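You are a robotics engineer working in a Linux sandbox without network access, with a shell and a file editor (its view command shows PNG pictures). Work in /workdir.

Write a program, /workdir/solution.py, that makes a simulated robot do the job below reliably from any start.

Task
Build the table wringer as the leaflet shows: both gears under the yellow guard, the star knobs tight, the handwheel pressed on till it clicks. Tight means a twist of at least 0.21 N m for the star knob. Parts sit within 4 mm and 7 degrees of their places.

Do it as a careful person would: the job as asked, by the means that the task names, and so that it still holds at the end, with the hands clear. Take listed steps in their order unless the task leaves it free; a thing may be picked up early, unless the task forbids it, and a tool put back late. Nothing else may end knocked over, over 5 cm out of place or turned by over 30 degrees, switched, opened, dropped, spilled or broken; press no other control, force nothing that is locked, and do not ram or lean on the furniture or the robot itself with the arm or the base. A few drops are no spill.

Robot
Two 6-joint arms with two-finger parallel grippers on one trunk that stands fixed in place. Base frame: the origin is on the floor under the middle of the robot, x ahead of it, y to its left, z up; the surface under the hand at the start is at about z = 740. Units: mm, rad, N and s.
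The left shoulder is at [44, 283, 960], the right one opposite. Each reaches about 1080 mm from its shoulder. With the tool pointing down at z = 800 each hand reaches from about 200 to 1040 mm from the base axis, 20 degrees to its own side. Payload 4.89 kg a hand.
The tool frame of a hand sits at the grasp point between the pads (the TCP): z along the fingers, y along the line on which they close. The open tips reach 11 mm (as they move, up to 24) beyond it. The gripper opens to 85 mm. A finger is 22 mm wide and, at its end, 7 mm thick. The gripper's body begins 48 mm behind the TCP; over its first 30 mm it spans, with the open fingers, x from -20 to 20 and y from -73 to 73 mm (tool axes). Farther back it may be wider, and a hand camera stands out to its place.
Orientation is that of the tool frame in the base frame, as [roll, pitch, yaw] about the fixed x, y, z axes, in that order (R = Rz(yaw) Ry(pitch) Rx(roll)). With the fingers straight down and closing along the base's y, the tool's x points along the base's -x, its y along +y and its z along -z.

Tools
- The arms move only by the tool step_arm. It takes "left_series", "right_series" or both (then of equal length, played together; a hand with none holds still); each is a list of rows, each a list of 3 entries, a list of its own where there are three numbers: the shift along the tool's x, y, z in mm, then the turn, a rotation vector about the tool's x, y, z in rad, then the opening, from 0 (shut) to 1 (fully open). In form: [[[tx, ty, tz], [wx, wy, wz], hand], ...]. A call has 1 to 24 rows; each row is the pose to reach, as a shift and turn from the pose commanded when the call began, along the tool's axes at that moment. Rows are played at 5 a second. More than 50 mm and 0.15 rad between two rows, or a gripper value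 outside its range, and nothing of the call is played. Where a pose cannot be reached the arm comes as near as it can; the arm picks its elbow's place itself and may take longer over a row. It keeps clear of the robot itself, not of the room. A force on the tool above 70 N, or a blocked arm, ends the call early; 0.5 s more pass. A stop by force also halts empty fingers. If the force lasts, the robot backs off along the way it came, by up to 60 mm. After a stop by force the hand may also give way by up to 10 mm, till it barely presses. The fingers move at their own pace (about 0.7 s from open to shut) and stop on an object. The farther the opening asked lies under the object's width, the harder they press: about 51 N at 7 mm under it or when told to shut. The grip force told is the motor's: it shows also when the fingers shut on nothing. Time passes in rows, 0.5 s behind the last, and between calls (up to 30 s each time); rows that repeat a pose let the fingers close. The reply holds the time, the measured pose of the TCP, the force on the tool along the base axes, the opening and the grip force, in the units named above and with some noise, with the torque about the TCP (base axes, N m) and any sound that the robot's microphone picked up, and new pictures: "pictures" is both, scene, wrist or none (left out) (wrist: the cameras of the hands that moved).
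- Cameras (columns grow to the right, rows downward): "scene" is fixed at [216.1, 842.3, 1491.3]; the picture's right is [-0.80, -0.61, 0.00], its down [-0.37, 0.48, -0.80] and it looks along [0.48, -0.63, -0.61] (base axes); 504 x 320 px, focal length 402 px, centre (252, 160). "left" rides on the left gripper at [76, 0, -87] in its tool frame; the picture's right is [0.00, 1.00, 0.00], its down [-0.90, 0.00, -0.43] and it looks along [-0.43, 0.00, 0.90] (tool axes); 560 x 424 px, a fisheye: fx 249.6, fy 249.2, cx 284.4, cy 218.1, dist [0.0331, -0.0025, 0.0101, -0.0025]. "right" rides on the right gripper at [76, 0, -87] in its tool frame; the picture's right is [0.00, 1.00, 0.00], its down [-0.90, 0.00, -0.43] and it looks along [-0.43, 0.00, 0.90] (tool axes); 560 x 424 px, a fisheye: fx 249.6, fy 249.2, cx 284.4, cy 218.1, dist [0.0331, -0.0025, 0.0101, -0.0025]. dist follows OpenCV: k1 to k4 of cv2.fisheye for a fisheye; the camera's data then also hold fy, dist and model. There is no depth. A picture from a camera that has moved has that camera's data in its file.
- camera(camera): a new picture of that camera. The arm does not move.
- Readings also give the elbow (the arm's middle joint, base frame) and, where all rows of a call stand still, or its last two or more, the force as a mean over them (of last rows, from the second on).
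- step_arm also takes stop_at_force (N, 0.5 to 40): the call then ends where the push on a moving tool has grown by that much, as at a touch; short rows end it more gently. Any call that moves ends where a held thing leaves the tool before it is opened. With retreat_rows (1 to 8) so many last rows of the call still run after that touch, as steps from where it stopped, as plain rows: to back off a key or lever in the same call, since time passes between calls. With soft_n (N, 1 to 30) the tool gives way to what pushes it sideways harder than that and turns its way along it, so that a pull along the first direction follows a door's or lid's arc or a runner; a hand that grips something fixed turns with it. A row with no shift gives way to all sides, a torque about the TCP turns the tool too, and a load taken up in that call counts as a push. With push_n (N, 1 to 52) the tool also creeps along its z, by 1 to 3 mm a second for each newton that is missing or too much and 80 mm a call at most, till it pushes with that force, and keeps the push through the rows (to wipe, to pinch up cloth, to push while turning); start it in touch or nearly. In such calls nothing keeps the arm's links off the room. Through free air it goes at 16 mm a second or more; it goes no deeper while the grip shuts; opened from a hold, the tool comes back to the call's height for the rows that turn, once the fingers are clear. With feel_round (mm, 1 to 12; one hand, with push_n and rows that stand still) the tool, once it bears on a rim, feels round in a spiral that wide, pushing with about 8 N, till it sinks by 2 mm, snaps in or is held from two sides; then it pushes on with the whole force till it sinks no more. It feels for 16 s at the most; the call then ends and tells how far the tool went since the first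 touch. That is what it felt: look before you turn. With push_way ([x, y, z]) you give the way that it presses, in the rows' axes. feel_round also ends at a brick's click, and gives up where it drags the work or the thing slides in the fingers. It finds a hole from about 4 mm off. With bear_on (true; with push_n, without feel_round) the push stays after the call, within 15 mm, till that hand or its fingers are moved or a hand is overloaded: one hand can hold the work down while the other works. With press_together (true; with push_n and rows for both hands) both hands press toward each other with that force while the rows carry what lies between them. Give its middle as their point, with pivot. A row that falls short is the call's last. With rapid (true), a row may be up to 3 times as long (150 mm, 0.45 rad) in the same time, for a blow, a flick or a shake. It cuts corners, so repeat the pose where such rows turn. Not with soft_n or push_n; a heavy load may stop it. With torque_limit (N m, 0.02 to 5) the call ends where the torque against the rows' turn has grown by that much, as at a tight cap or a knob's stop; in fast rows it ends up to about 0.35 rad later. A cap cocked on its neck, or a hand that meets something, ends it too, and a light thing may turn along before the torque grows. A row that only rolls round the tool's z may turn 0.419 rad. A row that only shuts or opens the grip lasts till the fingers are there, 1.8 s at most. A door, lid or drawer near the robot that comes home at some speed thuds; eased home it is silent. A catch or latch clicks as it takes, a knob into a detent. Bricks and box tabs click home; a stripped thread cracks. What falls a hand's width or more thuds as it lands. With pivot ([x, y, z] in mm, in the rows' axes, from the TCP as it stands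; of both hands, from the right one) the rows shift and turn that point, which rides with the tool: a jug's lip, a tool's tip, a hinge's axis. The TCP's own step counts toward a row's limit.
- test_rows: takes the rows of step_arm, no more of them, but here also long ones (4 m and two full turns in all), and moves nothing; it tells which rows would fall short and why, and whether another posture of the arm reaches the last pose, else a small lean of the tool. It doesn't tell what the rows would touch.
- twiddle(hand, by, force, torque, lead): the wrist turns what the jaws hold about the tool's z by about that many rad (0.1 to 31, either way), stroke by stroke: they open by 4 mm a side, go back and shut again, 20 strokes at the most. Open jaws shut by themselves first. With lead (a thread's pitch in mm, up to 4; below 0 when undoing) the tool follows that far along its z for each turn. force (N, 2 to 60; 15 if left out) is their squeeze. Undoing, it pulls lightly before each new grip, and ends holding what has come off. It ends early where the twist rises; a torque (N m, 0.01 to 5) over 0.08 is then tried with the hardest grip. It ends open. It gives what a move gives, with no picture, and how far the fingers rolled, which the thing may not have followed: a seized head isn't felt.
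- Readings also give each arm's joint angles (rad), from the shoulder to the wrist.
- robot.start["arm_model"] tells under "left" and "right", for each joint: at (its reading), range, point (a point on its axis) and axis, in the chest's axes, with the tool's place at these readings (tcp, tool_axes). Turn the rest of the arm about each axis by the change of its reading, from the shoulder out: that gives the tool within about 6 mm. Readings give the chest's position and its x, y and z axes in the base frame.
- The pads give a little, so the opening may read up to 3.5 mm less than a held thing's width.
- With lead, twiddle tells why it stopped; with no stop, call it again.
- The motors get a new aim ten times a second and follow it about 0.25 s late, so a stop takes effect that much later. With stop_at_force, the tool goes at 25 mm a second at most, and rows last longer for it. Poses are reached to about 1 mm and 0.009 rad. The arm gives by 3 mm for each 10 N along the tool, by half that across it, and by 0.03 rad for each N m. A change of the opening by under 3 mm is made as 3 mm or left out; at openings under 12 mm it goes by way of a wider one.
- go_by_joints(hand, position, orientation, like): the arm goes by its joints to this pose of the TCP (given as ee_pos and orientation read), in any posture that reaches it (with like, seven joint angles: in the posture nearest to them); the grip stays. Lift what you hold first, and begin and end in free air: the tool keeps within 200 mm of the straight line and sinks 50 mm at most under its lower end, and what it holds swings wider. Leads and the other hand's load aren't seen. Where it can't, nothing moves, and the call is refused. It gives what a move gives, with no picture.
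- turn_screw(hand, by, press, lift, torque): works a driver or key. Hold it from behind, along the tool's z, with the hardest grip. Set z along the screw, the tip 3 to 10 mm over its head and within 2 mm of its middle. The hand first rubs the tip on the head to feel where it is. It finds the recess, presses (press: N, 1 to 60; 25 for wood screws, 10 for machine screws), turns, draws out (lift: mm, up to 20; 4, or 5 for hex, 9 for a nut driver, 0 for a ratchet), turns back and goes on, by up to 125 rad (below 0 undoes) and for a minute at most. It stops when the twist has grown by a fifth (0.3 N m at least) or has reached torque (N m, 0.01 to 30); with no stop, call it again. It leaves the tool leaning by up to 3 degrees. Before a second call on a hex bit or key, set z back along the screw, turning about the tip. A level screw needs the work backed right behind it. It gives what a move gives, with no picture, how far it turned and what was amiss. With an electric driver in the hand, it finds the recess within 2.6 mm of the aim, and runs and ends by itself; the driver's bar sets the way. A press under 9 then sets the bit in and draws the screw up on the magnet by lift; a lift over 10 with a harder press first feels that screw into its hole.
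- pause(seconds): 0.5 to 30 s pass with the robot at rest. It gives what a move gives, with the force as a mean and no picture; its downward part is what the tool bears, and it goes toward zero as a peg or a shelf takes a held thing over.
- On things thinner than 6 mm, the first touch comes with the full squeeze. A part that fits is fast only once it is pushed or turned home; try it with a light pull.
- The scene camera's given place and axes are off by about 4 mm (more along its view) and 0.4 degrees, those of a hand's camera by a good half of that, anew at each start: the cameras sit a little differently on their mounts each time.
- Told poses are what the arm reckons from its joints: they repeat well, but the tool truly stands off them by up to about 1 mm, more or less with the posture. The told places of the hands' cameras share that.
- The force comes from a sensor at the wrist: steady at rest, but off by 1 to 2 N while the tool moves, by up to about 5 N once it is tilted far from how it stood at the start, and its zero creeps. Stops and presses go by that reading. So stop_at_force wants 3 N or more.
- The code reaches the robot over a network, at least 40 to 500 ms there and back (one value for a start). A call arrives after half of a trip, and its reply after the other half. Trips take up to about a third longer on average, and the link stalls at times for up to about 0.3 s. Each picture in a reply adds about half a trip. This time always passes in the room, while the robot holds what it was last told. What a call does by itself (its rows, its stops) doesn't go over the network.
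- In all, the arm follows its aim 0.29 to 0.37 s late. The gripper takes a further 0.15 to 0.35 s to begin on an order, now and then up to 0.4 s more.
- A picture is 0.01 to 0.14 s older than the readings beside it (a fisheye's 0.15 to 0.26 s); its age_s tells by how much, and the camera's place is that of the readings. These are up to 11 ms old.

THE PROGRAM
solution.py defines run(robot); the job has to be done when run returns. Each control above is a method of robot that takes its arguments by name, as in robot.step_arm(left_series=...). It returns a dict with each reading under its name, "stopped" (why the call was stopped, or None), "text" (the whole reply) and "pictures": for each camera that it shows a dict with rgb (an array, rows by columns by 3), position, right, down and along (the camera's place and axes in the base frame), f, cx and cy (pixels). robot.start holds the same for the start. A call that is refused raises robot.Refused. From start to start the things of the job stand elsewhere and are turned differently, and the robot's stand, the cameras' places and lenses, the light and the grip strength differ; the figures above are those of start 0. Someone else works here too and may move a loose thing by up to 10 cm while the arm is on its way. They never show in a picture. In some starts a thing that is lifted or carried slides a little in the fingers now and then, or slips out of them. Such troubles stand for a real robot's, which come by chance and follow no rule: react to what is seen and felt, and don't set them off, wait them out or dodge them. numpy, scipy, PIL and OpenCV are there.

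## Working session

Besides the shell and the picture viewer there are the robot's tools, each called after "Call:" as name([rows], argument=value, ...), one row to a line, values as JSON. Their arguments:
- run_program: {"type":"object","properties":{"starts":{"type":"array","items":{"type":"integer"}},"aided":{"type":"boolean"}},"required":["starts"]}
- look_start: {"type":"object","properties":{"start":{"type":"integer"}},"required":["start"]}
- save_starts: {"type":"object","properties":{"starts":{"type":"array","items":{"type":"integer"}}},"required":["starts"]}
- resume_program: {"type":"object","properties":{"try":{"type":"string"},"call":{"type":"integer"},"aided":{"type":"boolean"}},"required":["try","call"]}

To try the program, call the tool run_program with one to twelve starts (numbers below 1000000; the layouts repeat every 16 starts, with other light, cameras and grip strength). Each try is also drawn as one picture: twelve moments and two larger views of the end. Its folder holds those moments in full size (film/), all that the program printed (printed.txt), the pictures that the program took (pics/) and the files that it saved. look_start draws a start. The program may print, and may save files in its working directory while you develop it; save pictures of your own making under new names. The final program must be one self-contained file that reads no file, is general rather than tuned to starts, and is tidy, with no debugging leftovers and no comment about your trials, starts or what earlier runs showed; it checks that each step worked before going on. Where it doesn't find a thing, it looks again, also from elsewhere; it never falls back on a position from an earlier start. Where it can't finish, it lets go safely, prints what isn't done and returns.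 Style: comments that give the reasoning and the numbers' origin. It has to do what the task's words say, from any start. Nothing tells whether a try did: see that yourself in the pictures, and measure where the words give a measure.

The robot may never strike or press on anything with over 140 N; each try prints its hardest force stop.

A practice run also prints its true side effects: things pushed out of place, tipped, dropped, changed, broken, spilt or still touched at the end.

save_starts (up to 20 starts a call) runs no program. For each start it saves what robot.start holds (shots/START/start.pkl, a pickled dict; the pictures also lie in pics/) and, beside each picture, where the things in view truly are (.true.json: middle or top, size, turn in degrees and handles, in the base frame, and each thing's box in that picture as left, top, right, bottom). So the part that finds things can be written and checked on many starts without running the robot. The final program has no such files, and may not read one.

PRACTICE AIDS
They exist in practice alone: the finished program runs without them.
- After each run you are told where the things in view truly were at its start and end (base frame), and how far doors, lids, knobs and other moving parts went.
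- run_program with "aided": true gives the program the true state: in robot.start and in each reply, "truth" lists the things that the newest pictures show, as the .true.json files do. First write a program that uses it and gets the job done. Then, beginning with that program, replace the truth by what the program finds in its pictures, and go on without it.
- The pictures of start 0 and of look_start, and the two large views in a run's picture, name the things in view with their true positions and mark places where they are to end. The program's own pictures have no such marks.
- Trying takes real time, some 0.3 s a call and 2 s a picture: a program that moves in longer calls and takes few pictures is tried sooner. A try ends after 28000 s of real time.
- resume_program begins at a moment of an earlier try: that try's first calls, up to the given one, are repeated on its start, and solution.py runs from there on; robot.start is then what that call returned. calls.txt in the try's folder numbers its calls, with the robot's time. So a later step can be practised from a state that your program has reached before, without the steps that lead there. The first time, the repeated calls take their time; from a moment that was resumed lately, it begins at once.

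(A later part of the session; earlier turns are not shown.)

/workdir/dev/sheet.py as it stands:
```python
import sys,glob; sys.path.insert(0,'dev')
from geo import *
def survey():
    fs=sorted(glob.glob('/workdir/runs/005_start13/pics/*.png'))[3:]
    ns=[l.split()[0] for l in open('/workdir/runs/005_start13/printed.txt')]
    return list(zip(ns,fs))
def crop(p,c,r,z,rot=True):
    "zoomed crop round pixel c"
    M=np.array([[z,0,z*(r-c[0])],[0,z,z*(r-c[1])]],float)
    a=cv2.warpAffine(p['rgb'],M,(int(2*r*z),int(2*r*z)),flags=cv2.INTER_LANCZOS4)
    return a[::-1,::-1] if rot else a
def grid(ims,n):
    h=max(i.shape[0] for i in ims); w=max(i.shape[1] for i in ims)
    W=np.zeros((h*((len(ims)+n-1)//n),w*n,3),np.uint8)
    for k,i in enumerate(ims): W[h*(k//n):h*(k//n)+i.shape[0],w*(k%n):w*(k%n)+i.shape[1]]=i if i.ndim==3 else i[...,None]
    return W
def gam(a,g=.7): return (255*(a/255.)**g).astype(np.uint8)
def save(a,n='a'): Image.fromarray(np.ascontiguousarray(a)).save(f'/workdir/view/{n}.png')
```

```bash
cd /workdir; cat dev/src/70_room.py dev/dbg.py dev/e2.py
```

```text
# ---------------------------------------------------------------- paths and grips

ROOMY = 25.0  # gap kept on the way from place to place
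TIGHT = 5.0  # least gap at a grip: the models and the arm are each good to 1 or 2 mm
LIFT = 40.0  # takes a part out of its stand and over its low neighbours

# Taking a part somewhere; `start` is its pose, turned by its symmetry to suit the grip.
Move = collections.namedtuple("Move", "cost arm grip start goal")


class Room:
    """The two arms and what stands on the table; plans moves that touch nothing."""

    def __init__(self, robot):
        self.robot = robot
        self.arms = self.left, self.right = Arm(robot, "left"), Arm(robot, "right")
        self.things = []
        self.table_edge = 540.0

    def other(self, arm):
        return self.right if arm is self.left else self.left

    def gaps(self, arm, joints, opening, ignore=(), loaded=False, alone=False):
        """For rows of joint angles, the least gap between the arm and the rest."""
        balls = arm.balls(joints, opening, loaded)
        over = np.maximum(0, self.table_edge - balls[..., 0]), np.maximum(0, balls[..., 2] - TABLE)
        gaps = np.hypot(*over) - balls[..., 3] + 2
        for thing in self.things:
            if thing is not arm.load and thing not in ignore:
                gaps = np.minimum(gaps, thing.gaps(balls))
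        gaps += 3 * (balls[..., 3] < 6.5)  # the pads' place is known best, and they have to come near
        if not alone:
            other = self.other(arm)
            theirs = other.balls(other.joints(other.pose)[None], other.opening)[0]
            for ball in theirs[theirs[:, 3] > 7]:
                gaps = np.minimum(gaps, norm(balls[..., :3] - ball[:3]) - balls[..., 3] - ball[3] - 15)
        return gaps.min(1)

    def route(self, arm, goal):
        """Tool poses along a free way to the goal, or None.

        The joints move evenly, so the wrist never winds up.  Where something is in the way,
        the arm first lifts from the shoulder, which raises the hand without turning it.
        """
        ends = arm.joints(np.array([arm.aim, goal]))
        if np.isnan(ends).any():
            return None
        opening = max(arm.opening, arm.asked)
        end_gaps = self.gaps(arm, ends, opening, loaded=True)
        lever = np.array([900, 900, 650, 350, 300, 120])  # mm of travel for a radian of each joint
        lifts = sorted(itertools.product([0, 0.05, 0.1, 0.17, 0.26, 0.38], repeat=2), key=sum)
        for pair in lifts:
            high = ends - np.outer(pair, [0, 1, 0, 1, 0, 0])
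            corners = [ends[0], high[0], high[1], ends[1]]
            joints = np.vstack([np.linspace(a, b, int(norm((b - a) * lever) / 15) + 2)
                                for a, b in zip(corners, corners[1:])])
            poses = arm.skeleton(joints)[0]
            # Near its ends the way may be as narrow as they are.
            away = norm(poses[:, None, :3, 3] - poses[[0, -1], :3, 3])
            need = np.minimum(ROOMY, (end_gaps - 2 + 0.25 * np.maximum(0, away - 70)).min(1))
            if np.all(self.gaps(arm, joints, opening, loaded=True) >= need):
                return thinned(np.vstack([poses[:-1], [goal]]), 35 if arm.load else 45)
        return None

    def travel(self, arm, goal):
        way = self.route(arm, goal)
        if way is None:
            raise Trouble(f"no free way for the {arm.side} arm")
        if not arm.play(way):
            raise Trouble(f"the {arm.side} arm was stopped on its way: {arm.reply['stopped']}")

    def crowding(self, arm, tool, grip, rise, ignore):
        """Cost of gripping or letting go at a pose: loaded straight above it, empty behind it."""
        loaded = arm.joints(np.array([shift(Z * h) @ tool for h in np.linspace(0, rise, 2 + int(rise / 20))]))
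        empty = arm.joints(np.linspace(tool, arm.behind(tool), 5))
        if not np.all(np.vstack([loaded, empty])[:, 2] > 0.2):  # a nearly straight elbow, or NaN
            return np.inf
        gap = min(self.gaps(arm, loaded, grip.width, ignore, alone=True).min(),
                  self.gaps(arm, empty, grip.opening, ignore, alone=True).min())
        return np.inf if gap < TIGHT else 4 * max(0, 1 - gap / 15) ** 2

    def access(self, arm, part, grip, poses, prices, rise, limit=np.inf):
        """Of several poses of a part, the one that suits a grip best: its cost and the pose."""
        tools = poses @ grip.pose
        costs = arm.strain(tools) + 0.5 * (1 + tools[:, 2, 2]) + prices  # upright is easiest
        best = np.inf, None
        for i in np.argsort(costs)[:30]:  # gaps take long to work out, so the likeliest first
            if costs[i] >= min(best[0], limit):
                break
            cost = costs[i] + self.crowding(arm, tools[i], grip, rise, [part])
            if cost < best[0]:
                best = cost, poses[i]
        return best

    def choose(self, part, goals, prices, rise, arms=None, fitting=True):
        """The best Move that takes a part to one of the goals in one grip, or None."""
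        best = None
        for grip in sorted(part.kind.holds, key=lambda grip: grip.cost):
            for arm in arms or self.arms:
                limit = (best.cost if best else np.inf) - grip.cost
                if fitting and not grip.fits:
                    continue
                starts = part.pose @ turn(grip.skew * Z) @ part.kind.copies
                taking, start = self.access(arm, part, grip, starts, 0, LIFT, limit)
                if taking < limit:
                    leaving, goal = self.access(arm, part, grip, goals, prices, rise, limit - taking)
                    if taking + leaving < limit:
                        best = Move(grip.cost + taking + leaving, arm, grip, start, goal)
        return best

    def free_spots(self, part, keep_out=()):
        """Poses on the table where a part has room round it, and a price for how little."""
        spots = np.array([on_table(x, y, yaw) for x in np.arange(self.table_edge + 60, 940, 35)
                          for y in np.arange(-520, 521, 40) for yaw in np.arange(12) * 30 * DEG])
        own = part.shape.balls[part.shape.balls[:, 2] < 20]
        middles = own[:, :3] @ spots[:, :3, :3].transpose(0, 2, 1) + spots[:, None, :3, 3]
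        balls = np.dstack([middles, np.broadcast_to(own[:, 3] + 15, middles.shape[:2])])
        gaps = (balls[..., 0] - balls[..., 3] - self.table_edge).min(1)
        for thing in [*self.things, *keep_out]:
            if thing is not part:
                gaps = np.minimum(gaps, thing.gaps(balls).min(1))
        prices = np.maximum(0, 1 - gaps / ROOMY) + norm(spots[:, :3, 3] - part.pose[:3, 3]) / 500
        return spots[gaps > 0], prices[gaps > 0]

    def stopover(self, part, goals, prices, rise, arms=None):
        """A Move to a place on the table from where some arm can take the part to a goal."""
        spots, spot_prices = self.free_spots(part)
        onward = np.full(len(spots), np.inf)
        for arm, grip in itertools.product(arms or self.arms, part.kind.holds):
            if grip.fits and grip.cost < onward.min(initial=np.inf) + 2:
                leaving, _ = self.access(arm, part, grip, goals, prices, rise)
                onward = np.minimum(onward, grip.cost + leaving + arm.strain(spots @ grip.pose))
        return self.choose(part, spots, onward + spot_prices, LIFT, fitting=False)


def thinned(poses, step):
    """As few of the poses as keep the rows within step_arm's limits (50 mm, 0.15 rad)."""
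    kept, last = [], poses[0]
    for pose, following in zip(poses, poses[1:]):
        way = twist(inv(last) @ following)
        if norm(way[:3]) > step or norm(way[3:]) > 0.135:
            kept += list(between(last, pose, step, 0.135))
            last = pose
    return np.array(kept + list(between(last, poses[-1], step, 0.135)))


# ======================= development hooks (not part of the final program)
import pickle
NAMES={'black pressure block':BLACK,'drip pan':PAN,'star knob':KNOB,'red spring':SPRING,'yellow gear guard':GUARD,'blue roller':BLUE,'bronze bearing block':BRONZE,'top bar':BAR,'feed board':BOARD,'cream roller':CREAM,'wringer frame':FRAME}
np.set_printoptions(precision=2,suppress=True,linewidth=200)
def from_truth(t):
    k=NAMES[t['name']]; yaw=t['yaw']*DEG-(np.pi/2 if 'roller' in t['name'] else 0)
    P=on_table(*t['centre'][:2],yaw,k.rest); return Part(k,P@shift(-k.shape.middle*[1,1,0]))
def six(T): s=twist(T); return np.r_[s[:3],s[3:]/DEG].round(1).tolist()
class Logged:
    def __init__(s,r): s.r=r; s.start=r.start; s.n=0; s.t=0; s.Refused=r.Refused; s.truth=r.start.get('truth'); s.log=open('trace.txt','w')
    def __getattr__(s,k):
        f=getattr(s.r,k)
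        def g(**a):
            s.n+=1; o=f(**a); s.t=o.get('t',s.t); s.truth=o.get('truth',s.truth)
            sides=[x for x in('left','right') if x+'_series' in a or a.get('hand')==x]
            opt={x:(v if 'series' not in x else len(v)) for x,v in a.items()}
            s.log.write(f"{s.n} t={s.t} {k} {opt} "+' '.join(f"p={o[x+'_ee_pos']} f={o[x+'_contact_force']} m={o[x+'_moment']} o={o[x+'_opening']} g={o[x+'_gripper_force']}" for x in sides if x+'_ee_pos' in o)+f" stop={str(o.get('stopped'))[:130]} "+str({x:v for x,v in o.items() if not x.startswith(('left_','right_','left joints','right joints','chest','pictures','truth','text','stopped','taken')) and x!='t'})+'\n'); s.log.flush()
            return o
        return g
VIEWLOG=[]
_look=Arm.look
def look(arm):
    v=_look(arm); v.call=arm.robot.n
    VIEWLOG.append(dict(call=v.call,side=arm.side,tool=v.tool,opening=v.opening,mount=arm.mount,load=arm.load.kind.name if arm.load else None,in_hand=arm.in_hand,things=[(t.kind.name,t.pose) for t in ROOM[0].things if isinstance(t,Part)] if ROOM else []))
    pickle.dump(VIEWLOG,open('views.pkl','wb')); return v
Arm.look=look
ROOM=[]

KINDS={k.name:k for k in list(NAMES.values())+[WHEEL]}
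class _P(pickle.Pickler):
    def persistent_id(s,o):
        if isinstance(o,type) and globals().get(o.__name__) is o: return 'c'+o.__name__
        if isinstance(o,Kind): return 'k'+o.name
        if isinstance(o,Logged): return 'robot'
        for k in KINDS.values():
            if o is k.shape: return 's'+k.name
def checkpoint(room):
    for a in room.arms: a.reply=None
    with open(f'state{room.robot.n}.pkl','wb') as f: _P(f).dump(room)
    print('[checkpoint',room.robot.n,'t',room.robot.t,']')
def restore(robot,run,n):
    robot=Logged(robot); robot.n=n
    class U(pickle.Unpickler):
        def persistent_load(s,i): return robot if i=='robot' else globals()[i[1:]] if i[0]=='c' else KINDS[i[1:]] if i[0]=='k' else KINDS[i[1:]].shape
    room=U(open(f'/workdir/runs/{run}/state{n}.pkl','rb')).load(); ROOM.append(room); return room
FLAT=[8,8,.7,.002,.002,.1]
def park(room,arm):
    goal=shift(560,-arm.sense*380,1040)@DOWN
    if norm(arm.aim[:3,3]-goal[:3,3])>30: room.travel(arm,goal)
def calibrate(room,arm,F):
    s=-arm.sense; c=F.middle
    p=np.array([min(c[0]-50,810),c[1]+s*140,965]); views=[]
    for lean,side,roll in[(15,0,-150),(15,0,-70),(15,0,0),(15,0,80),(35,0,0),(10,30,60)]:
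        T=shift(p)@turn(-lean*DEG*Y)@turn(-s*side*DEG*X)@DOWN@turn(roll*s*DEG*Z)
        if arm.strain(T)<np.inf and room.route(arm,T) is not None:
            room.travel(arm,T); views.append(arm.look())
    sc=[t for t in room.things if t is not F]
    F.pose,f=fit(F.shape,F.pose,views,FLAT,(8,6,4,3),sc)
    F.pose,f=fit(F.shape,F.pose,views,[3,3,1,.002,.002,.02],(4,3,2,2,1.5,1.5),sc,mount=True)
    print(arm.side,len(views),'frame',six(F.pose),f,'mount',twist(arm.mount)*[1,1,1,200,200,200])
def take(room,arm,part,grip,start):
    tool=start@grip.pose
    park(room,room.other(arm))
    arm.asked=min(85,grip.opening); room.travel(arm,arm.behind(tool))
    v=arm.look(); old=part.pose
    part.pose,f=fit(part.shape,old,[v],[3,3,.3,.001,.001,.05 if len(part.kind.copies)<24 or part.kind.rest else 0],(6,4,3,2,1.5),[t for t in room.things if t is not part])
    print(' look',v.call,part.kind.name,'moved',six(inv(old)@part.pose),round(f,2))
    start=part.pose@inv(old)@start; tool=start@grip.pose
    arm.line(tool@shift(-Z*25)); ok=arm.line(tool,stop_at_force=10)
    off=twist(inv(tool)@arm.pose)
    arm.grip(grip.width-8)
    print(' grip',ok,'off',off[:3],off[3:]*1000,'open',arm.opening,arm.squeeze,'f',arm.force)
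    off=twist(inv(tool)@arm.pose)*[1,0,1,0,1,0]
    arm.load,arm.in_hand=part,inv(grip.pose@untwist(off))
    arm.line(shift(Z*LIFT)@tool); print(' lifted f',arm.force,arm.opening,arm.reply['left_moment' if arm.side=='left' else 'right_moment'])
def sight(room,arm,F):
    v=arm.look(); old=F.pose; part=arm.load
    F.pose,f=fit(F.shape,old,[v],[2,2,.7,.001,.001,.01],(5,3,2,1.5),[t for t in room.things if t is not F])
    for t in room.things:
        if isinstance(t,Part) and t.seat is not None: t.pose=F.pose@t.seat
    p,g=fit(part.shape,part.pose,[v],[1,.3,1,.003,.02,.005],(5,3,2,1.5),axes=arm.pose@shift(Z*12))
    print(' sight',v.call,'frame',six(inv(old)@F.pose),round(f,2),'hand',six(inv(part.pose)@p),round(g,2))
    part.pose=p; arm.in_hand=inv(arm.pose)@p
def put(room,F,part,seat,rise,drops=(0,),force=10,arms=None,entry=None):
    k=part.kind
    goals=np.array([F.pose@shift(Z*d)@seat@c for d in drops for c in k.copies]); pr=np.repeat(drops,len(k.copies))/40
    m=room.choose(part,goals,pr,rise,arms)
    if m is None:
        cost,arm,grip,start,goal=room.stopover(part,goals,pr,rise,arms); print('== relay',arm.side,cost,six(goal),six(grip.pose))
        take(room,arm,part,grip,start); T=goal@inv(arm.in_hand); room.travel(arm,shift(Z*LIFT)@T); arm.line(shift(Z*8)@T)
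        arm.line(shift(-Z*2)@T,5,stop_at_force=5); print(' set',six(inv(goal)@part.pose),arm.force)
        arm.load=None; arm.grip(grip.width+PLAY); part.pose=goal; arm.line(arm.behind(arm.aim))
        m=room.choose(part,goals,pr,rise,arms)
    cost,arm,grip,start,goal=m
    rel=inv(F.pose)@goal; T=goal@grip.pose; drop=rel[2,3]-seat[2,3]
    print('==',k.name,arm.side,round(cost,1),'lean',round(np.degrees(np.arccos(-T[2,2]))),'drop',drop,'call',room.robot.n)
    take(room,arm,part,grip,start)
    at=lambda h: F.pose@shift(Z*h)@rel@inv(arm.in_hand)
    room.travel(arm,at(rise-drop))
    sight(room,arm,F); arm.line(at(rise-drop-8))
    print(' above',six(inv(rel)@inv(F.pose)@part.pose),'f',arm.force)
    E=lambda:(shift(-seat[:3,3])@inv(F.pose)@part.pose)[:3,3]
    off=lambda x,y,h: shift(F.pose[:3,:3]@[x,y,0])@at(h-drop)
    good=[]
    if entry:
        for x,y in [(d,0) for d in np.arange(-2.4,2.5,.8)]+[(0,d) for d in np.arange(-2.4,2.5,.8)]:
            arm.line(off(x,y,entry+3)); e0=E(); f0=arm.force
            ok=arm.line(off(x,y,entry-5),2,stop_at_force=4); e=E()
            print(f'  probe {x:.1f} {y:.1f} from',e0[:2],'to',e-[0,0,entry],ok,'f',(arm.force-f0)@F.pose[:3,:3])
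            if e[2]<entry-3.5: good.append(e[:2]+.15*(arm.force-f0)@F.pose[:3,:2])
            arm.line(off(x,y,entry+3))
        sight(room,arm,F); arm.line(off(0,0,entry+3))
    ok=arm.line(at(-1.5 if not drop else 0),10,stop_at_force=force); e=E()
    print(' down',ok,e,'f',arm.force)
    if e[2]>drop+4:
        arm.play([arm.aim]*2,push_n=8,feel_round=4,push_way=(arm.aim[:3,:3].T@-Z).tolist()); arm.aim=arm.pose
        print(' feel',E(),arm.force,arm.reply['text'][:600])
    arm.load=None; arm.grip(grip.width+PLAY); print(' released',arm.reply['text'][-200:] if 'thud' in arm.reply['text'] else '')
    part.seat=shift(-Z*drop)@rel; part.pose=F.pose@part.seat
    arm.line(arm.behind(arm.aim)); v=arm.look()
    p,g=fit(part.shape,part.pose,[v],[2,2,2,.01,.01,.01],(5,3,2,1.5),[t for t in room.things if t is not part])
    print(' check',v.call,(inv(F.pose)@p)[:3,3],round(g,2))
    for t in room.robot.truth or []:
        if NAMES.get(t['name']) is k: print('   truth',carry(inv(F.pose),np.array(t['centre'])),t['tilt'],t['foot_top_z'])
    try: checkpoint(room)
    except Exception as e: print('no checkpoint',e)
def setup(robot):
    robot=Logged(robot); room=Room(robot); ROOM.append(room)
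    T={(t['name'],tuple(t['centre'])):t for t in robot.truth}
    room.things=[from_truth(t) for t in T.values() if t['name'] in NAMES]
    get=lambda k:[p for p in room.things if getattr(p,'kind',0) is k and p.seat is None]
    W=Part(WHEEL,on_table(699,-267,-np.pi/2,53)); room.things.append(W)
    m=(get(CREAM)[0].pose+get(BLUE)[0].pose)/2
    room.things.append(Thing(Shape([box(span(8,s*58),span(58),(0,25)) for s in BOTH]),on_table(m[0,3],m[1,3],yaw_of(m))))
    return room,get
def run(robot):
    room=restore(robot,'010_start13',69); get=lambda k:[p for p in room.things if getattr(p,'kind',0) is k and p.seat is None]; F=get(FRAME)[0]
    put(room,F,get(PAN)[0],shift(0,0,13),175)
    put(room,F,get(CREAM)[0],shift(0,0,64),135,force=15,entry=150+6-64)
    put(room,F,get(BLUE)[0],shift(0,0,100.5),100,force=15)
    for s in BOTH: put(room,F,get(BLACK)[0],shift(s*115,0,109),75,[0,3,5],entry=41 if s<0 else None)
    for s in BOTH: put(room,F,get(SPRING)[0],shift(s*115,0,128),55,entry=9.5 if s<0 else None)
    put(room,F,get(GUARD)[0],shift(-141,0,36),105)
    put(room,F,get(BAR)[0],shift(0,0,150),45,entry=25)
```

```bash
cd /workdir; cat dev/e3.py dev/e4.py dev/e5.py dev/e6.py dev/mock.py dev/vw.py dev/t8.py dev/t11.py dev/t12.py dev/lay.py; ls runs shots start0 start0/pics view
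```

```text
def rep(arm,tag):
    r=arm.reply; s=arm.side
    print(tag,'p',r[s+'_ee_pos'],'o',r[s+'_orientation'],'f',r[s+'_contact_force'],'m',r[s+'_moment'],'op',r[s+'_opening'],r[s+'_gripper_force'],'stop',r['stopped'],{x:v for x,v in r.items() if not x.startswith(('left_','right_','left joints','right joints','chest','pictures','truth','text','stopped','taken'))})
def run(robot):
    room=restore(robot,'012_start13',374); robot=room.robot
    get=lambda k:[p for p in room.things if getattr(p,'kind',0) is k and p.seat is None]; F=get(FRAME)[0]
    for s in (-1,1):
        part=get(KNOB)[0]; seat=shift(s*115,-s*STUD_Y,162); k=KNOB
        goals=np.array([F.pose@seat@turn(Z*a*DEG) for a in range(0,360,15)]); pr=np.zeros(len(goals))
        m=room.choose(part,goals,pr,30)
        if m is None:
            cost,arm,grip,start,goal=room.stopover(part,goals,pr,30); print('== relay',arm.side,cost,six(goal),six(grip.pose))
            take(room,arm,part,grip,start); T=goal@inv(arm.in_hand); room.travel(arm,shift(Z*LIFT)@T); arm.line(shift(Z*8)@T)
            arm.line(shift(-Z*2)@T,5,stop_at_force=5); print(' set',six(inv(goal)@part.pose),arm.force)
            arm.load=None; arm.grip(grip.width+PLAY); part.pose=goal; arm.line(arm.behind(arm.aim))
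            m=room.choose(part,goals,pr,30)
        cost,arm,grip,start,goal=m; rel=inv(F.pose)@goal
        print('== knob',arm.side,cost)
        take(room,arm,part,grip,start)
        at=lambda h: F.pose@shift(Z*h)@rel@inv(arm.in_hand)
        E=lambda:(shift(-seat[:3,3])@inv(F.pose)@part.pose)[:3,3]
        room.travel(arm,at(30)); sight(room,arm,F); arm.line(at(17)); print(E())
        checkpoint(room)
        arm.line(at(3),3,stop_at_force=5); print(' touch',E()); rep(arm,'touch'); arm.look()
        if s<0:
            arm.play([arm.aim]*2,push_n=8,feel_round=3); arm.aim=arm.pose; print(' feel',E()); rep(arm,'feel')
            for i in range(2):
                arm.play([arm.aim@turn(Z*.25*(j+1)) for j in range(4)],push_n=5,torque_limit=.3); arm.aim=arm.pose; print(' turn',E()); rep(arm,'turn')
        for i in range(5):
            arm.reply=robot.twiddle(hand=arm.side,by=6.28 if i==0 else 31,lead=1.5,torque=.3); arm.read(arm.reply); arm.aim=arm.pose; print(' twiddle',E()); rep(arm,'tw')
            arm.look()
            for t in robot.truth:
                if 'knob' in t['name']: print('   truth',carry(inv(F.pose),np.array(t['centre'])),t['tilt'],t['yaw'],t['foot_top_z'])
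            if 'twist' in str(arm.reply['stopped'])+arm.reply['text']: print(arm.reply['text'][-600:]); break
        arm.load=None; arm.asked=45; part.seat=rel; part.pose=F.pose@rel; arm.line(arm.behind(arm.aim)); arm.look(); checkpoint(room)
def tr(robot,F,*names):
    for t in robot.truth:
        if any(n in t['name'] for n in names): print('   truth',t['name'],t['centre'],carry(inv(F.pose),np.array(t['centre'])),t['tilt'],t['yaw'],t['foot_top_z'])
def setframe(room,F,P):
    F.pose=P
    for t in room.things:
        if isinstance(t,Part) and t.seat is not None: t.pose=F.pose@t.seat
def refit(room,arm,F,d=3):
    v=arm.look(); old=F.pose
    P,f=fit(F.shape,old,[v],[d,d,.7,.001,.001,.005*d],(8,5,3,2,1.5),[t for t in room.things if t is not F]); setframe(room,F,P)
    print(' refit',v.call,arm.side,six(inv(old)@P),round(f,2),six(P))
def run(robot):
    room=restore(robot,'014_start13',396); robot=room.robot; room.table_edge=587
    get=lambda k:[p for p in room.things if getattr(p,'kind',0) is k and p.seat is None]; F=get(FRAME)[0]
    bar=[p for p in room.things if getattr(p,'kind',0) is BAR][0]; arm=room.left
    g=[g for g in grips(Y,(0,0,157),57.5,152.5,[-20]) if (F.pose@g.pose)[1,0]<0][0]
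    tool=F.pose@g.pose; print(six(tool),arm.joints(tool))
    arm.asked=70; room.travel(arm,arm.behind(tool)); arm.line(tool@shift(-Z*20)); arm.line(tool,stop_at_force=10); arm.grip(45); rep(arm,'grip')
    P=F.pose; y0=yaw_of(P)
    way=[on_table(P[0,3],P[1,3]+d,y0) for d in (5,10,20,40,80,160,250,330)]+[on_table(800,300,-110*DEG),on_table(780,300,-135*DEG),on_table(770,300,-160*DEG),on_table(760,300,-180*DEG),on_table(747,300,-180*DEG)]
    for W in way:
        ok=arm.play(between(arm.aim,W@g.pose,10,.05)); print(ok,'lag',six(inv(W@g.pose)@arm.pose),'f',arm.force,'m',arm.reply['left_moment'],arm.opening)
        if not ok: rep(arm,'stop'); break
    setframe(room,F,W); arm.grip(70); rep(arm,'open'); arm.line(arm.behind(arm.aim)); refit(room,arm,F); tr(robot,F,'frame','bar','guard')
    room.travel(arm,shift(760,330,1000)@DOWN@turn(Z*1.2)); refit(room,arm,F); tr(robot,F,'frame','bar','guard','roller')
    checkpoint(room)
def knob(room,F,part,s):
    robot=room.robot; seat=shift(s*115,-s*STUD_Y,162)
    goals=np.array([F.pose@seat@turn(Z*a*DEG) for a in range(0,360,15)]); pr=np.zeros(len(goals))
    cost,arm,grip,start,goal=room.choose(part,goals,pr,30); rel=inv(F.pose)@goal
    take(room,arm,part,grip,start)
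    at=lambda h: F.pose@shift(Z*h)@rel@inv(arm.in_hand)
    E=lambda:(shift(-seat[:3,3])@inv(F.pose)@part.pose)[:3,3]
    room.travel(arm,at(30)); sight(room,arm,F); arm.line(at(17)); print(E())
    arm.line(at(3),3,stop_at_force=5); print(' touch',E()); rep(arm,'touch')
    if E()[2]>9: arm.play([arm.aim]*2,push_n=8,feel_round=3); arm.aim=arm.pose; print(' feel',E()); rep(arm,'feel')
    for i in range(6):
        arm.reply=robot.twiddle(hand=arm.side,by=31,lead=1.0,torque=.35); arm.read(arm.reply); arm.aim=arm.pose; print(' twiddle',E()); rep(arm,'tw')
        if arm.reply['stopped']: break
    arm.load=None; arm.asked=45; part.seat=rel; part.pose=F.pose@rel; arm.line(arm.behind(arm.aim)); arm.look(); tr(robot,F,'knob'); checkpoint(room)
def run(robot):
    room=restore(robot,'015_start13',417); robot=room.robot
    get=lambda k:[p for p in room.things if getattr(p,'kind',0) is k and p.seat is None]; F=get(FRAME)[0]; arm=room.left
    setframe(room,F,on_table(795.8,287.7,-106*DEG)); refit(room,arm,F)
    knob(room,F,get(KNOB)[0],1)
    g=[g for g in grips(Y,(-8,0,153),57.5,140,[0]) if (F.pose@g.pose)[1,0]<0][0]
    tool=F.pose@g.pose; print(six(tool),arm.joints(tool))
    arm.asked=70; room.travel(arm,arm.behind(tool)); arm.line(tool@shift(-Z*20)); arm.line(tool,stop_at_force=10); arm.grip(0); rep(arm,'grip'); checkpoint(room)
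    for h in (4,8,11,14,17,20,23):
        ok=arm.line(shift(Z*h)@tool,2); print(h,ok,'lag',six(inv(tool)@arm.pose),'f',arm.force,'m',arm.reply['left_moment'],arm.opening,arm.squeeze)
        if not ok: break
        if (arm.pose-tool)[2,3]>4: break
    arm.look(); tr(robot,F,'frame','bar')
    way=[on_table(780,300,-135*DEG),on_table(770,300,-160*DEG),on_table(760,300,-180*DEG),on_table(747,300,-180*DEG)]
    for W in way:
        T=shift(Z*h)@W@g.pose
        ok=arm.play(between(arm.aim,T,10,.05)); print(ok,'lag',six(inv(T)@arm.pose),'f',arm.force,'m',arm.reply['left_moment'],arm.opening)
        if not ok: rep(arm,'stop'); break
    arm.line(W@g.pose,3); rep(arm,'down')
    setframe(room,F,W); arm.grip(70); rep(arm,'open'); arm.line(arm.behind(arm.aim)); refit(room,arm,F); tr(robot,F,'frame','bar','guard')
    room.travel(arm,shift(760,330,1000)@DOWN@turn(Z*1.2)); refit(room,arm,F); tr(robot,F,'frame','bar','guard','roller')
    checkpoint(room)
def run(robot):
    room=restore(robot,'014_start13',396); robot=room.robot; room.table_edge=587
    get=lambda k:[p for p in room.things if getattr(p,'kind',0) is k and p.seat is None]; F=get(FRAME)[0]
    arm=room.right; W=get(WHEEL)[0]; park(room,room.left); V=[]
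    for p,r in[((720,-200,920),0),((720,-330,920),0),((760,-267,900),0)]:
        arm.asked=85; room.travel(arm,shift(p)@DOWN@turn(Z*r)); V.append(arm.look())
    W.pose,f=fit(W.shape,W.pose,V,[5,5,3,.02,.02,.05],(8,6,4,3,2,1.5)); print('wheel',six(W.pose),f)
    for t in robot.truth:
        if t['name'] not in NAMES: print(t)
    W.pose=on_table(*W.pose[:2,3],yaw_of(W.pose),W.pose[2,3]-TABLE)
    grip=[g for g in WHEEL.holds if (W.pose@g.pose)[0,0]<0][0]
    take(room,arm,W,grip,W.pose)
    seat=shift(148.2,0,65)@turn(X*50*DEG); print(six(F.pose@seat@grip.pose))
    at=lambda d:F.pose@shift(X*d)@seat@inv(arm.in_hand)
    E=lambda:(shift(-seat[:3,3])@inv(F.pose)@W.pose)[:3,3]
    room.travel(arm,at(45)); sight(room,arm,F); arm.line(at(24)); sight(room,arm,F); arm.line(at(22)); print(E()); checkpoint(room)
    arm.line(at(-2),4,stop_at_force=7); print('touch',E()); rep(arm,'touch'); arm.look(); tr(robot,F,'wheel')
    way=lambda:(arm.aim[:3,:3].T@-F.pose[:3,0]).tolist()
    arm.play([arm.aim]*2,push_n=10,feel_round=3,push_way=way()); arm.aim=arm.pose; print('feel',E()); rep(arm,'feel'); arm.look(); tr(robot,F,'wheel')
    checkpoint(room)
    A=arm.aim
    for d in range(1,12):
        arm.line(shift(-F.pose[:3,0]*d)@A); print('push',d,E(),arm.force,arm.reply['right_moment'],arm.opening,{x:v for x,v in arm.reply.items() if not x.startswith(('left_','right_','left joints','right joints','chest','pictures','truth','text','taken'))})
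        if norm(arm.force)>36: break
    arm.look(); tr(robot,F,'wheel','frame'); print(arm.reply['text'][-300:])
    arm.aim=arm.aim; arm.line(arm.pose); arm.load=None; arm.grip(26); arm.line(arm.behind(arm.aim)); arm.look(); tr(robot,F,'wheel','frame'); checkpoint(room)
# kinematic stand-in for the robot: no contacts, blank pictures
import sys,pickle; sys.path.insert(0,'/workdir')
import solution as S, numpy as np
from scipy.spatial.transform import Rotation
class Mock:
    Refused=RuntimeError
    def __init__(s,start): s.start=pickle.load(open(f'/workdir/shots/{start}/start.pkl','rb')); s.start['truth']=[]; s.t=0
    def reply(s):
        o=dict(t=round(s.t,1),stopped=None,text='')
        for a in S.ROOM[0].arms:
            P=getattr(a,'_p',a.aim); o.update({a.side+'_ee_pos':P[:3,3].round(1).tolist(),a.side+'_orientation':Rotation.from_matrix(P[:3,:3]).as_euler('xyz').tolist(),a.side+'_contact_force':[0,0,0],a.side+'_moment':[0,0,0],a.side+'_opening':a.asked,a.side+'_gripper_force':0})
        return o
    def step_arm(s,**k):
        for a in S.ROOM[0].arms:
            rows=k.get(a.side+'_series')
            if rows:
                assert len(rows)<=24; last=a.aim
                for r in rows:
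                    P=a.aim@S.untwist(np.r_[r[0],r[1]]); d=S.twist(S.inv(last)@P); last=P
                    assert S.norm(d[:3])<=50 and S.norm(d[3:])<=.15,d
                    if np.isnan(a.joints(P)).any(): print('UNREACHABLE',a.side,S.six(P))
                a._p=P; s.t+=.2*len(rows)+1
        return s.reply()
    def twiddle(s,**k): o=s.reply(); o['stopped']='the twist at the wrist rose'; return o
    def pause(s,**k): return s.reply()
    def camera(s,camera): p=dict(s.start['pictures'][camera]); p['rgb']=p['rgb']*0; return dict(pictures={camera:p})
if __name__=='__main__':
    import os; os.makedirs('/tmp/m',exist_ok=True); os.chdir('/tmp/m'); S.run(Mock(int(sys.argv[1])))
# offline access to logged views of a run:  V=views('012_start13'); draw(V[i],[(shape,pose)])
import sys,pickle,glob,json; sys.path.insert(0,'/workdir')
from solution import *
from PIL import Image
class FakeArm: pass
def views(run):
    L=pickle.load(open(f'/workdir/runs/{run}/views.pkl','rb'))
    fs=[f for f in sorted(glob.glob(f'/workdir/runs/{run}/pics/*.png'),key=lambda f:int(f.split('/')[-1].split('_')[0])) if 'scene' not in f][-len(L):]
    out=[]
    for l,f in zip(L,fs):
        j=json.load(open(f[:-3]+'json')); j['rgb']=np.array(Image.open(f).convert('RGB'))
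        a=FakeArm(); a.pose=l['tool']; a.opening=l['opening']; a.mount=l['mount']; a.side=l['side']
        v=View(j,a); v.log=l; v.call=l['call']; v.file=f; out.append(v)
    return out
def draw(v,items=(),z=2,rot=True,g=.8):
    a=cv2.resize((255*(v.rgb/255.)**g).astype(np.uint8),None,fx=z,fy=z,interpolation=cv2.INTER_CUBIC)
    for sh,P in items:
        s=sh.outline(carry(inv(P),v.eye)); px=(v.pixels(carry(P,sh.points[s]))+.5)*z-.5
        for p in px.round().astype(int):
            if 0<=p[0]<a.shape[1] and 0<=p[1]<a.shape[0]: a[p[1],p[0]]=(255,0,255)
    return a[::-1,::-1] if rot else a
def grid(ims,n):
    h=max(i.shape[0] for i in ims); w=max(i.shape[1] for i in ims)
    W=np.zeros((h*((len(ims)+n-1)//n),w*n,3),np.uint8)
    for k,i in enumerate(ims): W[h*(k//n):h*(k//n)+i.shape[0],w*(k%n):w*(k%n)+i.shape[1]]=i if i.ndim==3 else i[...,None]
    return W
def save(a,n='a'): Image.fromarray(np.ascontiguousarray(a)).save(f'/workdir/view/{n}.png')
if __name__=='__main__':
    V=views(sys.argv[1]); cs=[int(c) for c in sys.argv[2].split(',')] if len(sys.argv)>2 else [v.call for v in V]
    print([v.call for v in V]); z=float(sys.argv[3]) if len(sys.argv)>3 else 1
    ims=[]
    for v in V:
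        if v.call in cs:
            a=draw(v,[(KINDS[n].shape,P) for n,P in v.log['things']] if len(sys.argv)>4 else [],z).copy(); cv2.putText(a,str(v.call),(5,20),0,.7,(255,255,0),2); ims.append(a)
    save(grid(ims,int(3.4/z)))
from lib import *
import pickle,time
from lay import things
class R: pass
NAMES={'black pressure block':BLACK,'drip pan':PAN,'star knob':KNOB,'red spring':SPRING,'yellow gear guard':GUARD,'blue roller':BLUE,'bronze bearing block':BRONZE,'top bar':BAR,'feed board':BOARD,'cream roller':CREAM,'wringer frame':FRAME}
def from_truth(t):
    k=NAMES[t['name']]; yaw=t['yaw']*DEG-(np.pi/2 if 'roller' in t['name'] else 0)
    P=on_table(*t['centre'][:2],yaw,k.rest); return Part(k,P@shift(-k.shape.middle*[1,1,0]))
def load(s):
    r=R(); r.start=pickle.load(open(f'/workdir/shots/{s}/start.pkl','rb')); room=Room(r)
    room.things=[from_truth(t) for t in things(s)]; return room
if __name__=='__main__':
  for s in range(16):
    room=load(s); F=[t for t in room.things if t.kind is FRAME][0]
    steps=[(BRONZE,shift(-115,0,SILL),130),(BRONZE,shift(115,0,SILL),130),(PAN,shift(0,0,13),50),(CREAM,shift(0,0,64),140),(BLUE,shift(0,0,100.5),100),(BLACK,shift(-115,0,109),60),(BLACK,shift(115,0,109),60),(SPRING,shift(-115,0,128),40),(SPRING,shift(115,0,128),40),(GUARD,shift(-141,0,35),100),(BAR,shift(0,0,150),40)]
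    out=[]; t0=time.time()
    for k,seat,rise in steps:
        ps=[p for p in room.things if p.kind is k and p.seat is None]
        drops=[0,3,20,35,50,66] if k is BRONZE else [0,3]
        goals=np.array([F.pose@shift(Z*d)@seat@c for d in drops for c in k.copies]); pr=np.repeat(drops,len(k.copies))/40
        res=[(room.choose(p,goals,pr,rise),p) for p in ps]; ok=[x for x in res if x[0]]
        if ok:
            b,p=min(ok,key=lambda x:x[0][0]); T=b[4]@b[2].pose
            out.append(f"{k.name[:4]}:{b[1].side[0]}{b[0]:.1f}/{np.degrees(np.arccos(-T[2,2])):.0f}"+(f"d{b[4][2,3]-TABLE-SILL:.0f}" if k is BRONZE else ''))
        else: p=ps[0]; out.append(k.name[:4]+':---')
        p.seat=seat; p.pose=F.pose@seat
    print(s,F.pose[:2,3].round(),round(yaw_of(F.pose)/DEG),' '.join(out),f'{time.time()-t0:.0f}s',flush=True)
from vw import *
from lay import things
class R: pass
def start(s):
    r=R(); r.start=pickle.load(open(f'/workdir/shots/{s}/start.pkl','rb')); room=Room(r)
    return room,[View(r.start['pictures'][a.side],a) for a in room.arms]
def top(v,z=TABLE,k=4,xs=(400,1200),ys=(-800,900)):
    gx,gy=np.meshgrid(np.arange(xs[1],xs[0],-k),np.arange(ys[1],ys[0],-k),indexing='ij')
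    P=np.dstack([gx,gy,np.full(gx.shape,z)]).astype(float); px=v.pixels(P)
    return sample(v.smooth,px),sample(v.clear,px)>.99
if __name__=='__main__':
    ims=[]
    for s in range(16):
        room,V=start(s); (a,m),(b,n)=top(V[0]),top(V[1])
        m[:,225:]&=~n[:,225:]; im=np.where(m[...,None],a,b*n[...,None]).astype(np.uint8).copy()
        for x in(500,600,700): cv2.line(im,(0,(1200-x)//4),(12,(1200-x)//4),(255,0,0)); cv2.line(im,(200,(1200-x)//4),(204,(1200-x)//4),(255,0,0))
        cv2.putText(im,str(s),(5,20),0,.6,(255,255,0),2); ims.append(im)
    save(grid(ims,4))
from t8 import *
import sys
def face_grips():
    G=[]
    for s in BOTH:
        for phi in (-30,-15,0,10,20,28):
            d=np.array([np.cos(phi*DEG),s*np.sin(phi*DEG),0]); n=np.array([-s*d[1],s*d[0],0])*1.0
            tip=np.array([-80,0,4])+n*21*1+d*(8 if phi>=0 else -2)
            for c in BOTH:
                P=shift(tip-d*tip_reach(8)); P[:3,:3]=np.c_[np.cross(c*Z,d),c*Z,d]; g=Grip(P,8,0,True,0); g.phi=phi; g.opening=16; G.append(g)
    return G
FG=face_grips()
if __name__=='__main__':
 for s in map(int,sys.argv[1:]):
    room=load(s); get=lambda k:[p for p in room.things if getattr(p,'kind',0) is k]; F=get(FRAME)[0]; P0=F.pose
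    m=(get(CREAM)[0].pose+get(BLUE)[0].pose)/2
    rest=Thing(Shape([box(span(65),span(58),(0,18))]),on_table(m[0,3],m[1,3],yaw_of(m)))
    guard=get(GUARD)[0]; bar=get(BAR)[0]; room.things=[F,rest,guard,bar]; arm=room.left; arm.flipped=True
    base=np.sign(yaw_of(P0))*np.pi/2
    J=arm.joints(np.array([on_table(900,100,-1,76)@FG[3].pose])); assert np.isnan(J).any() or np.allclose(arm.skeleton(J)[0][0],on_table(900,100,-1,76)@FG[3].pose,atol=1e-6)
    print('layout',s,'frame',P0[:2,3].round(),round((yaw_of(P0)-base)/DEG),'rest',m[:2,3].round(),round(yaw_of(m)/DEG+90))
    for dl in (0,10,20,30):
        row=[]
        for y in range(-100,251,50):
            for x in range(700,1000,5):
                F.pose=on_table(x,y,base+dl*DEG)
                foot=np.array([(a,b,8,0) for a in np.linspace(-164.5,134.5,20) for b in (-79.3,79.3)]+[(a,b,8,0) for a in (-164.5,134.5) for b in np.linspace(-79,79,10)]+[(0,0,8,0)]); foot[:,:3]=carry(F.pose,foot[:,:3])
                if x>m[0,3]+60 and rest.gaps(foot).min()>10: break
            guard.pose=F.pose@shift(-141,0,38); bar.pose=F.pose@shift(0,0,150); r=''
            for side in BOTH:
                best=np.inf
                T=np.array([F.pose@shift(0,side*63,80)@c@g.pose for c in BOARD.copies for g in FG]); st=arm.strain(T)
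                for i in np.argsort(st):
                    if st[i]==np.inf: break
                    if room.gaps(arm,arm.joints(T[i:i+1]),16,alone=True)[0]>4: best=st[i]; break
                r+=f' {best:3.1f}'
            row.append(f'{x},{y}:{r}')
        print('  d',dl,' | '.join(row))
from sheet import *
def things(s):
    T={}
    for c in ['scene','left','right']:
        for t in json.load(open(f'/workdir/shots/{s}/pics/000_{c}.true.json'))['things']:
            T[(t['name'],tuple(t['centre']))]=t
    return [T[k] for k in sorted(T)]
if __name__=='__main__':
    ims=[];k=.35
    col={'frame':(60,140,90),'pan':(150,150,150),'bronze':(200,120,20),'black':(0,0,0),'spring':(255,0,0),'cream':(220,200,140),'blue':(40,90,220),'guard':(240,200,0),'bar':(0,110,50),'knob':(90,0,120),'board':(200,130,70)}
    for s in range(16):
        im=np.full((250,480,3),255,np.uint8)
        P=lambda x,y:(int((750-y)*k),int((1200-x)*k))
        for x in range(500,1200,100): cv2.line(im,P(x,750),P(x,-650),(225,225,225))
        for y in range(-600,800,100): cv2.line(im,P(500,y),P(1200,y),(225,225,225) if y else (160,160,160))
        for t in things(s):
            c=next((v for n,v in col.items() if n in t['name']),(255,0,255))
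            a=np.radians(t['yaw']); sx,sy=t['size'][:2]
            if 'roller' in t['name']: sx,sy=36,t['size'][2]
            if 'leaf' in t['name']: print(s,t)
            pts=[P(t['centre'][0]+u*sx/2*np.cos(a)-v*sy/2*np.sin(a),t['centre'][1]+u*sx/2*np.sin(a)+v*sy/2*np.cos(a)) for u,v in((1,1),(1,-1),(-1,-1),(-1,1))]
            cv2.fillPoly(im,[np.array(pts)],c)
        cv2.putText(im,str(s),(5,20),0,.6,(0,0,0),2); cv2.rectangle(im,(0,0),(479,249),(0,0,0))
        ims.append(im)
    save(grid(ims,4),'a')
    print({t['name'] for t in things(0)})
runs:
002_start5
003_start0
004_start13
005_start13
006_start13
007_start13
008_start13
009_start13
010_start13
011_start13
012_start13
013_start13
014_start13
015_start13
016_start13
017_start13

shots:
0
1
10
11
12
13
14
15
2
3
4
5
6
7
8
9

start0:
pics

start0/pics:
000_left.json
000_left.png
000_right.json
000_right.png
000_scene.json
000_scene.png

view:
a.png
b.png
c.png
l0a.png
l1a.png
l2a.png
lb.png
lc.png
```

View /workdir/start0/pics/000_scene.png

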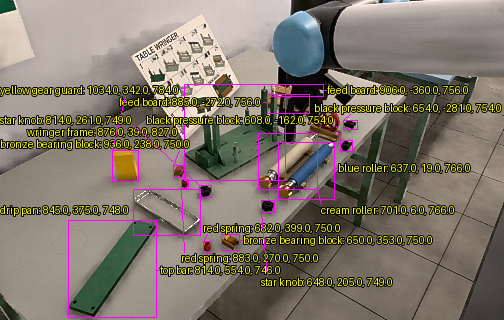

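```bash
cd /workdir; cat runs/017_start13/printed.txt | cut -c1-420; ls runs/017_start13; cd dev; python lay.py | tail -3
```

```text
wheel [699.4, -266.6, 791.3, 0.2, 0.1, -91.0] 0.7270648642623567
{'name': 'red handwheel', 'centre': [699.0, -280.0, 793.0], 'size': [90.0, 90.0, 56.0], 'yaw': 179.0, 'tilt': 90, 'foot_top_z': [746.0, 840.0]}
{'name': 'wheel stand', 'centre': [697.0, -267.0, 752.0], 'size': [56.0, 100.0, 24.0], 'yaw': -91.0, 'tilt': 0, 'foot_top_z': [740.0, 764.0]}
 look 405 handwheel moved [0.3, 0.0, 0.0, 0.0, 0.0, 0.4] 0.97
 grip True off [0.27 1.02 0.46] [ 0.62 -5.   -3.1 ] open 14.0 37.1 f [-1.3  0.7  0.9]
 lifted f [-0.3  0.5 -0.7] 14.0 [-0.06, -0.05, 0.01]
[820.9, -188.8, 837.3, -3.5, 130.0, 1.6]
 sight 411 frame [0.5, -0.3, -0.6, 0.0, 0.0, 0.2] 0.55 hand [-0.3, -0.7, 0.4, -0.4, -0.0, -0.2] 0.9
 sight 413 frame [0.0, 0.3, 0.1, 0.0, 0.0, 0.0] 0.53 hand [0.2, 0.2, 0.5, 0.1, -0.1, 0.1] 0.91
[20.79 -0.54 -0.25]
[checkpoint 414 t 839.6 ]
touch [13.21 -0.43  0.13]
touch p [822.8, -203.0, 836.1] o [-3.136, 0.883, -3.073] f [0.0, 0.3, 1.1] m [-0.12, 0.01, -0.04] op 14.0 37.3 stop stopped in row 4 (right hand): the force on the tool changed by as much as was asked; the commanded pose now lies on the row's line, as far along as the tool got {'t': 841.4}
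   truth red handwheel [861.0, -214.0, 806.0] [174.87  -0.06  66.2 ] 89 2.0 [742.0, 870.0]
   truth wheel stand [697.0, -267.0, 752.0] [ 218.35 -166.79   12.07] 0 -91.0 [740.0, 764.0]
feel [ 2.59  0.73 -1.06]
feel p [823.1, -189.4, 834.7] o [-3.077, 0.887, -3.075] f [-0.4, -6.2, 0.8] m [-0.1, 0.05, -0.01] op 14.0 37.6 stop stopped in row 2 (right hand): it sank and bears again, or is held from two sides; the commanded pose is now the measured one {'t': 858.7, 'the right tool went since the first touch': [0.9, 1.6, -1.7]}
   truth red handwheel [861.0, -203.0, 805.0] [163.89   0.58  65.2 ] 87 -2.0 [741.0, 870.0]
   truth wheel stand [697.0, -267.0, 752.0] [ 218.35 -166.79   12.07] 0 -91.0 [740.0, 764.0]
[checkpoint 418 t 858.7 ]
push 1 [ 2.59  0.77 -1.14] [-1.5 -8.3  1.1] [-0.11, 0.08, -0.02] 14.0 {'stopped': None, 't': 860.2}
push 2 [ 1.3   1.01 -1.26] [-1.1 -7.6  1.1] [-0.1, 0.1, 0.0] 14.0 {'stopped': None, 't': 861.3}
push 3 [ 0.08  0.78 -1.06] [-1.1 -8.5  0.7] [-0.14, 0.05, 0.01] 14.0 {'stopped': None, 't': 862.4}
push 4 [ 0.02  0.72 -1.12] [ -1.6 -10.2   0.7] [-0.17, 0.02, -0.01] 14.0 {'stopped': None, 't': 863.4}
push 5 [ 0.02  0.72 -1.12] [ -1.3 -11.8   0.8] [-0.24, 0.03, -0.09] 14.0 {'stopped': None, 't': 864.5}
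push 6 [ 0.02  0.79 -1.04] [ -1.4 -11.8   0.9] [-0.24, 0.04, -0.09] 14.0 {'stopped': None, 't': 865.5}
push 7 [ 0.07  0.85 -0.97] [ -0.9 -14.    0.9] [-0.29, 0.05, -0.14] 14.0 {'stopped': None, 't': 866.6}
push 8 [ 0.    0.79 -0.92] [ -0.3 -16.    1. ] [-0.38, 0.07, -0.25] 14.0 {'stopped': None, 't': 867.7}
push 9 [-0.49  0.86 -1.09] [ -2.8 -19.3   1.5] [-0.4, 0.13, -0.28] 14.0 {'stopped': None, 't': 868.7}
push 10 [-0.49  0.79 -1.16] [ -3.2 -19.9   1.1] [-0.43, 0.12, -0.31] 14.0 {'stopped': None, 't': 869.8}
push 11 [-0.6   0.7  -1.16] [ -2.8 -22.2   1.1] [-0.44, 0.13, -0.33] 14.0 {'stopped': None, 't': 870.9}
   truth wringer frame [851.0, -24.0, 827.0] [-15.38   0.86  87.23] 0 -87.0 [740.0, 915.0]
   truth red handwheel [860.0, -201.0, 806.0] [161.84  -0.31  66.2 ] 86 -5.0 [740.0, 871.0]
   truth wheel stand [697.0, -267.0, 752.0] [ 218.35 -166.79   12.07] 0 -91.0 [740.0, 764.0]
ipper_force: 37.5
right_joint angles: [0.185, 0.869, 0.0, 1.67, 3.412, 1.751, 0.077]
right_elbow: [378.0, -352.9, 1234.1]
right joints allow a turn about the tool's z of: [2.967, -3.142]
chest position: [-0.0, -0.5, 960.0]
chest axes: [[1.0, 0.0, 0.0001], [0.0, 1.0, 0.0005], [-0.0001, -0.0005, 1.0]]
   truth wringer frame [851.0, -24.0, 827.0] [-15.38   0.86  87.23] 0 -87.0 [740.0, 915.0]
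   truth red handwheel [861.0, -205.0, 800.0] [165.89   0.47  60.2 ] 101 16.0 [733.0, 867.0]
[checkpoint 434 t 876.0 ]
calls.txt
film
film.png
pics
printed.txt
solution.py
state414.pkl
state418.pkl
state434.pkl
trace.txt
views.pkl
{'blue roller', 'feed board', 'bronze bearing block', 'top bar', 'black pressure block', 'yellow gear guard', 'cream roller', 'wringer frame', 'red spring', 'drip pan', 'star knob'}
```

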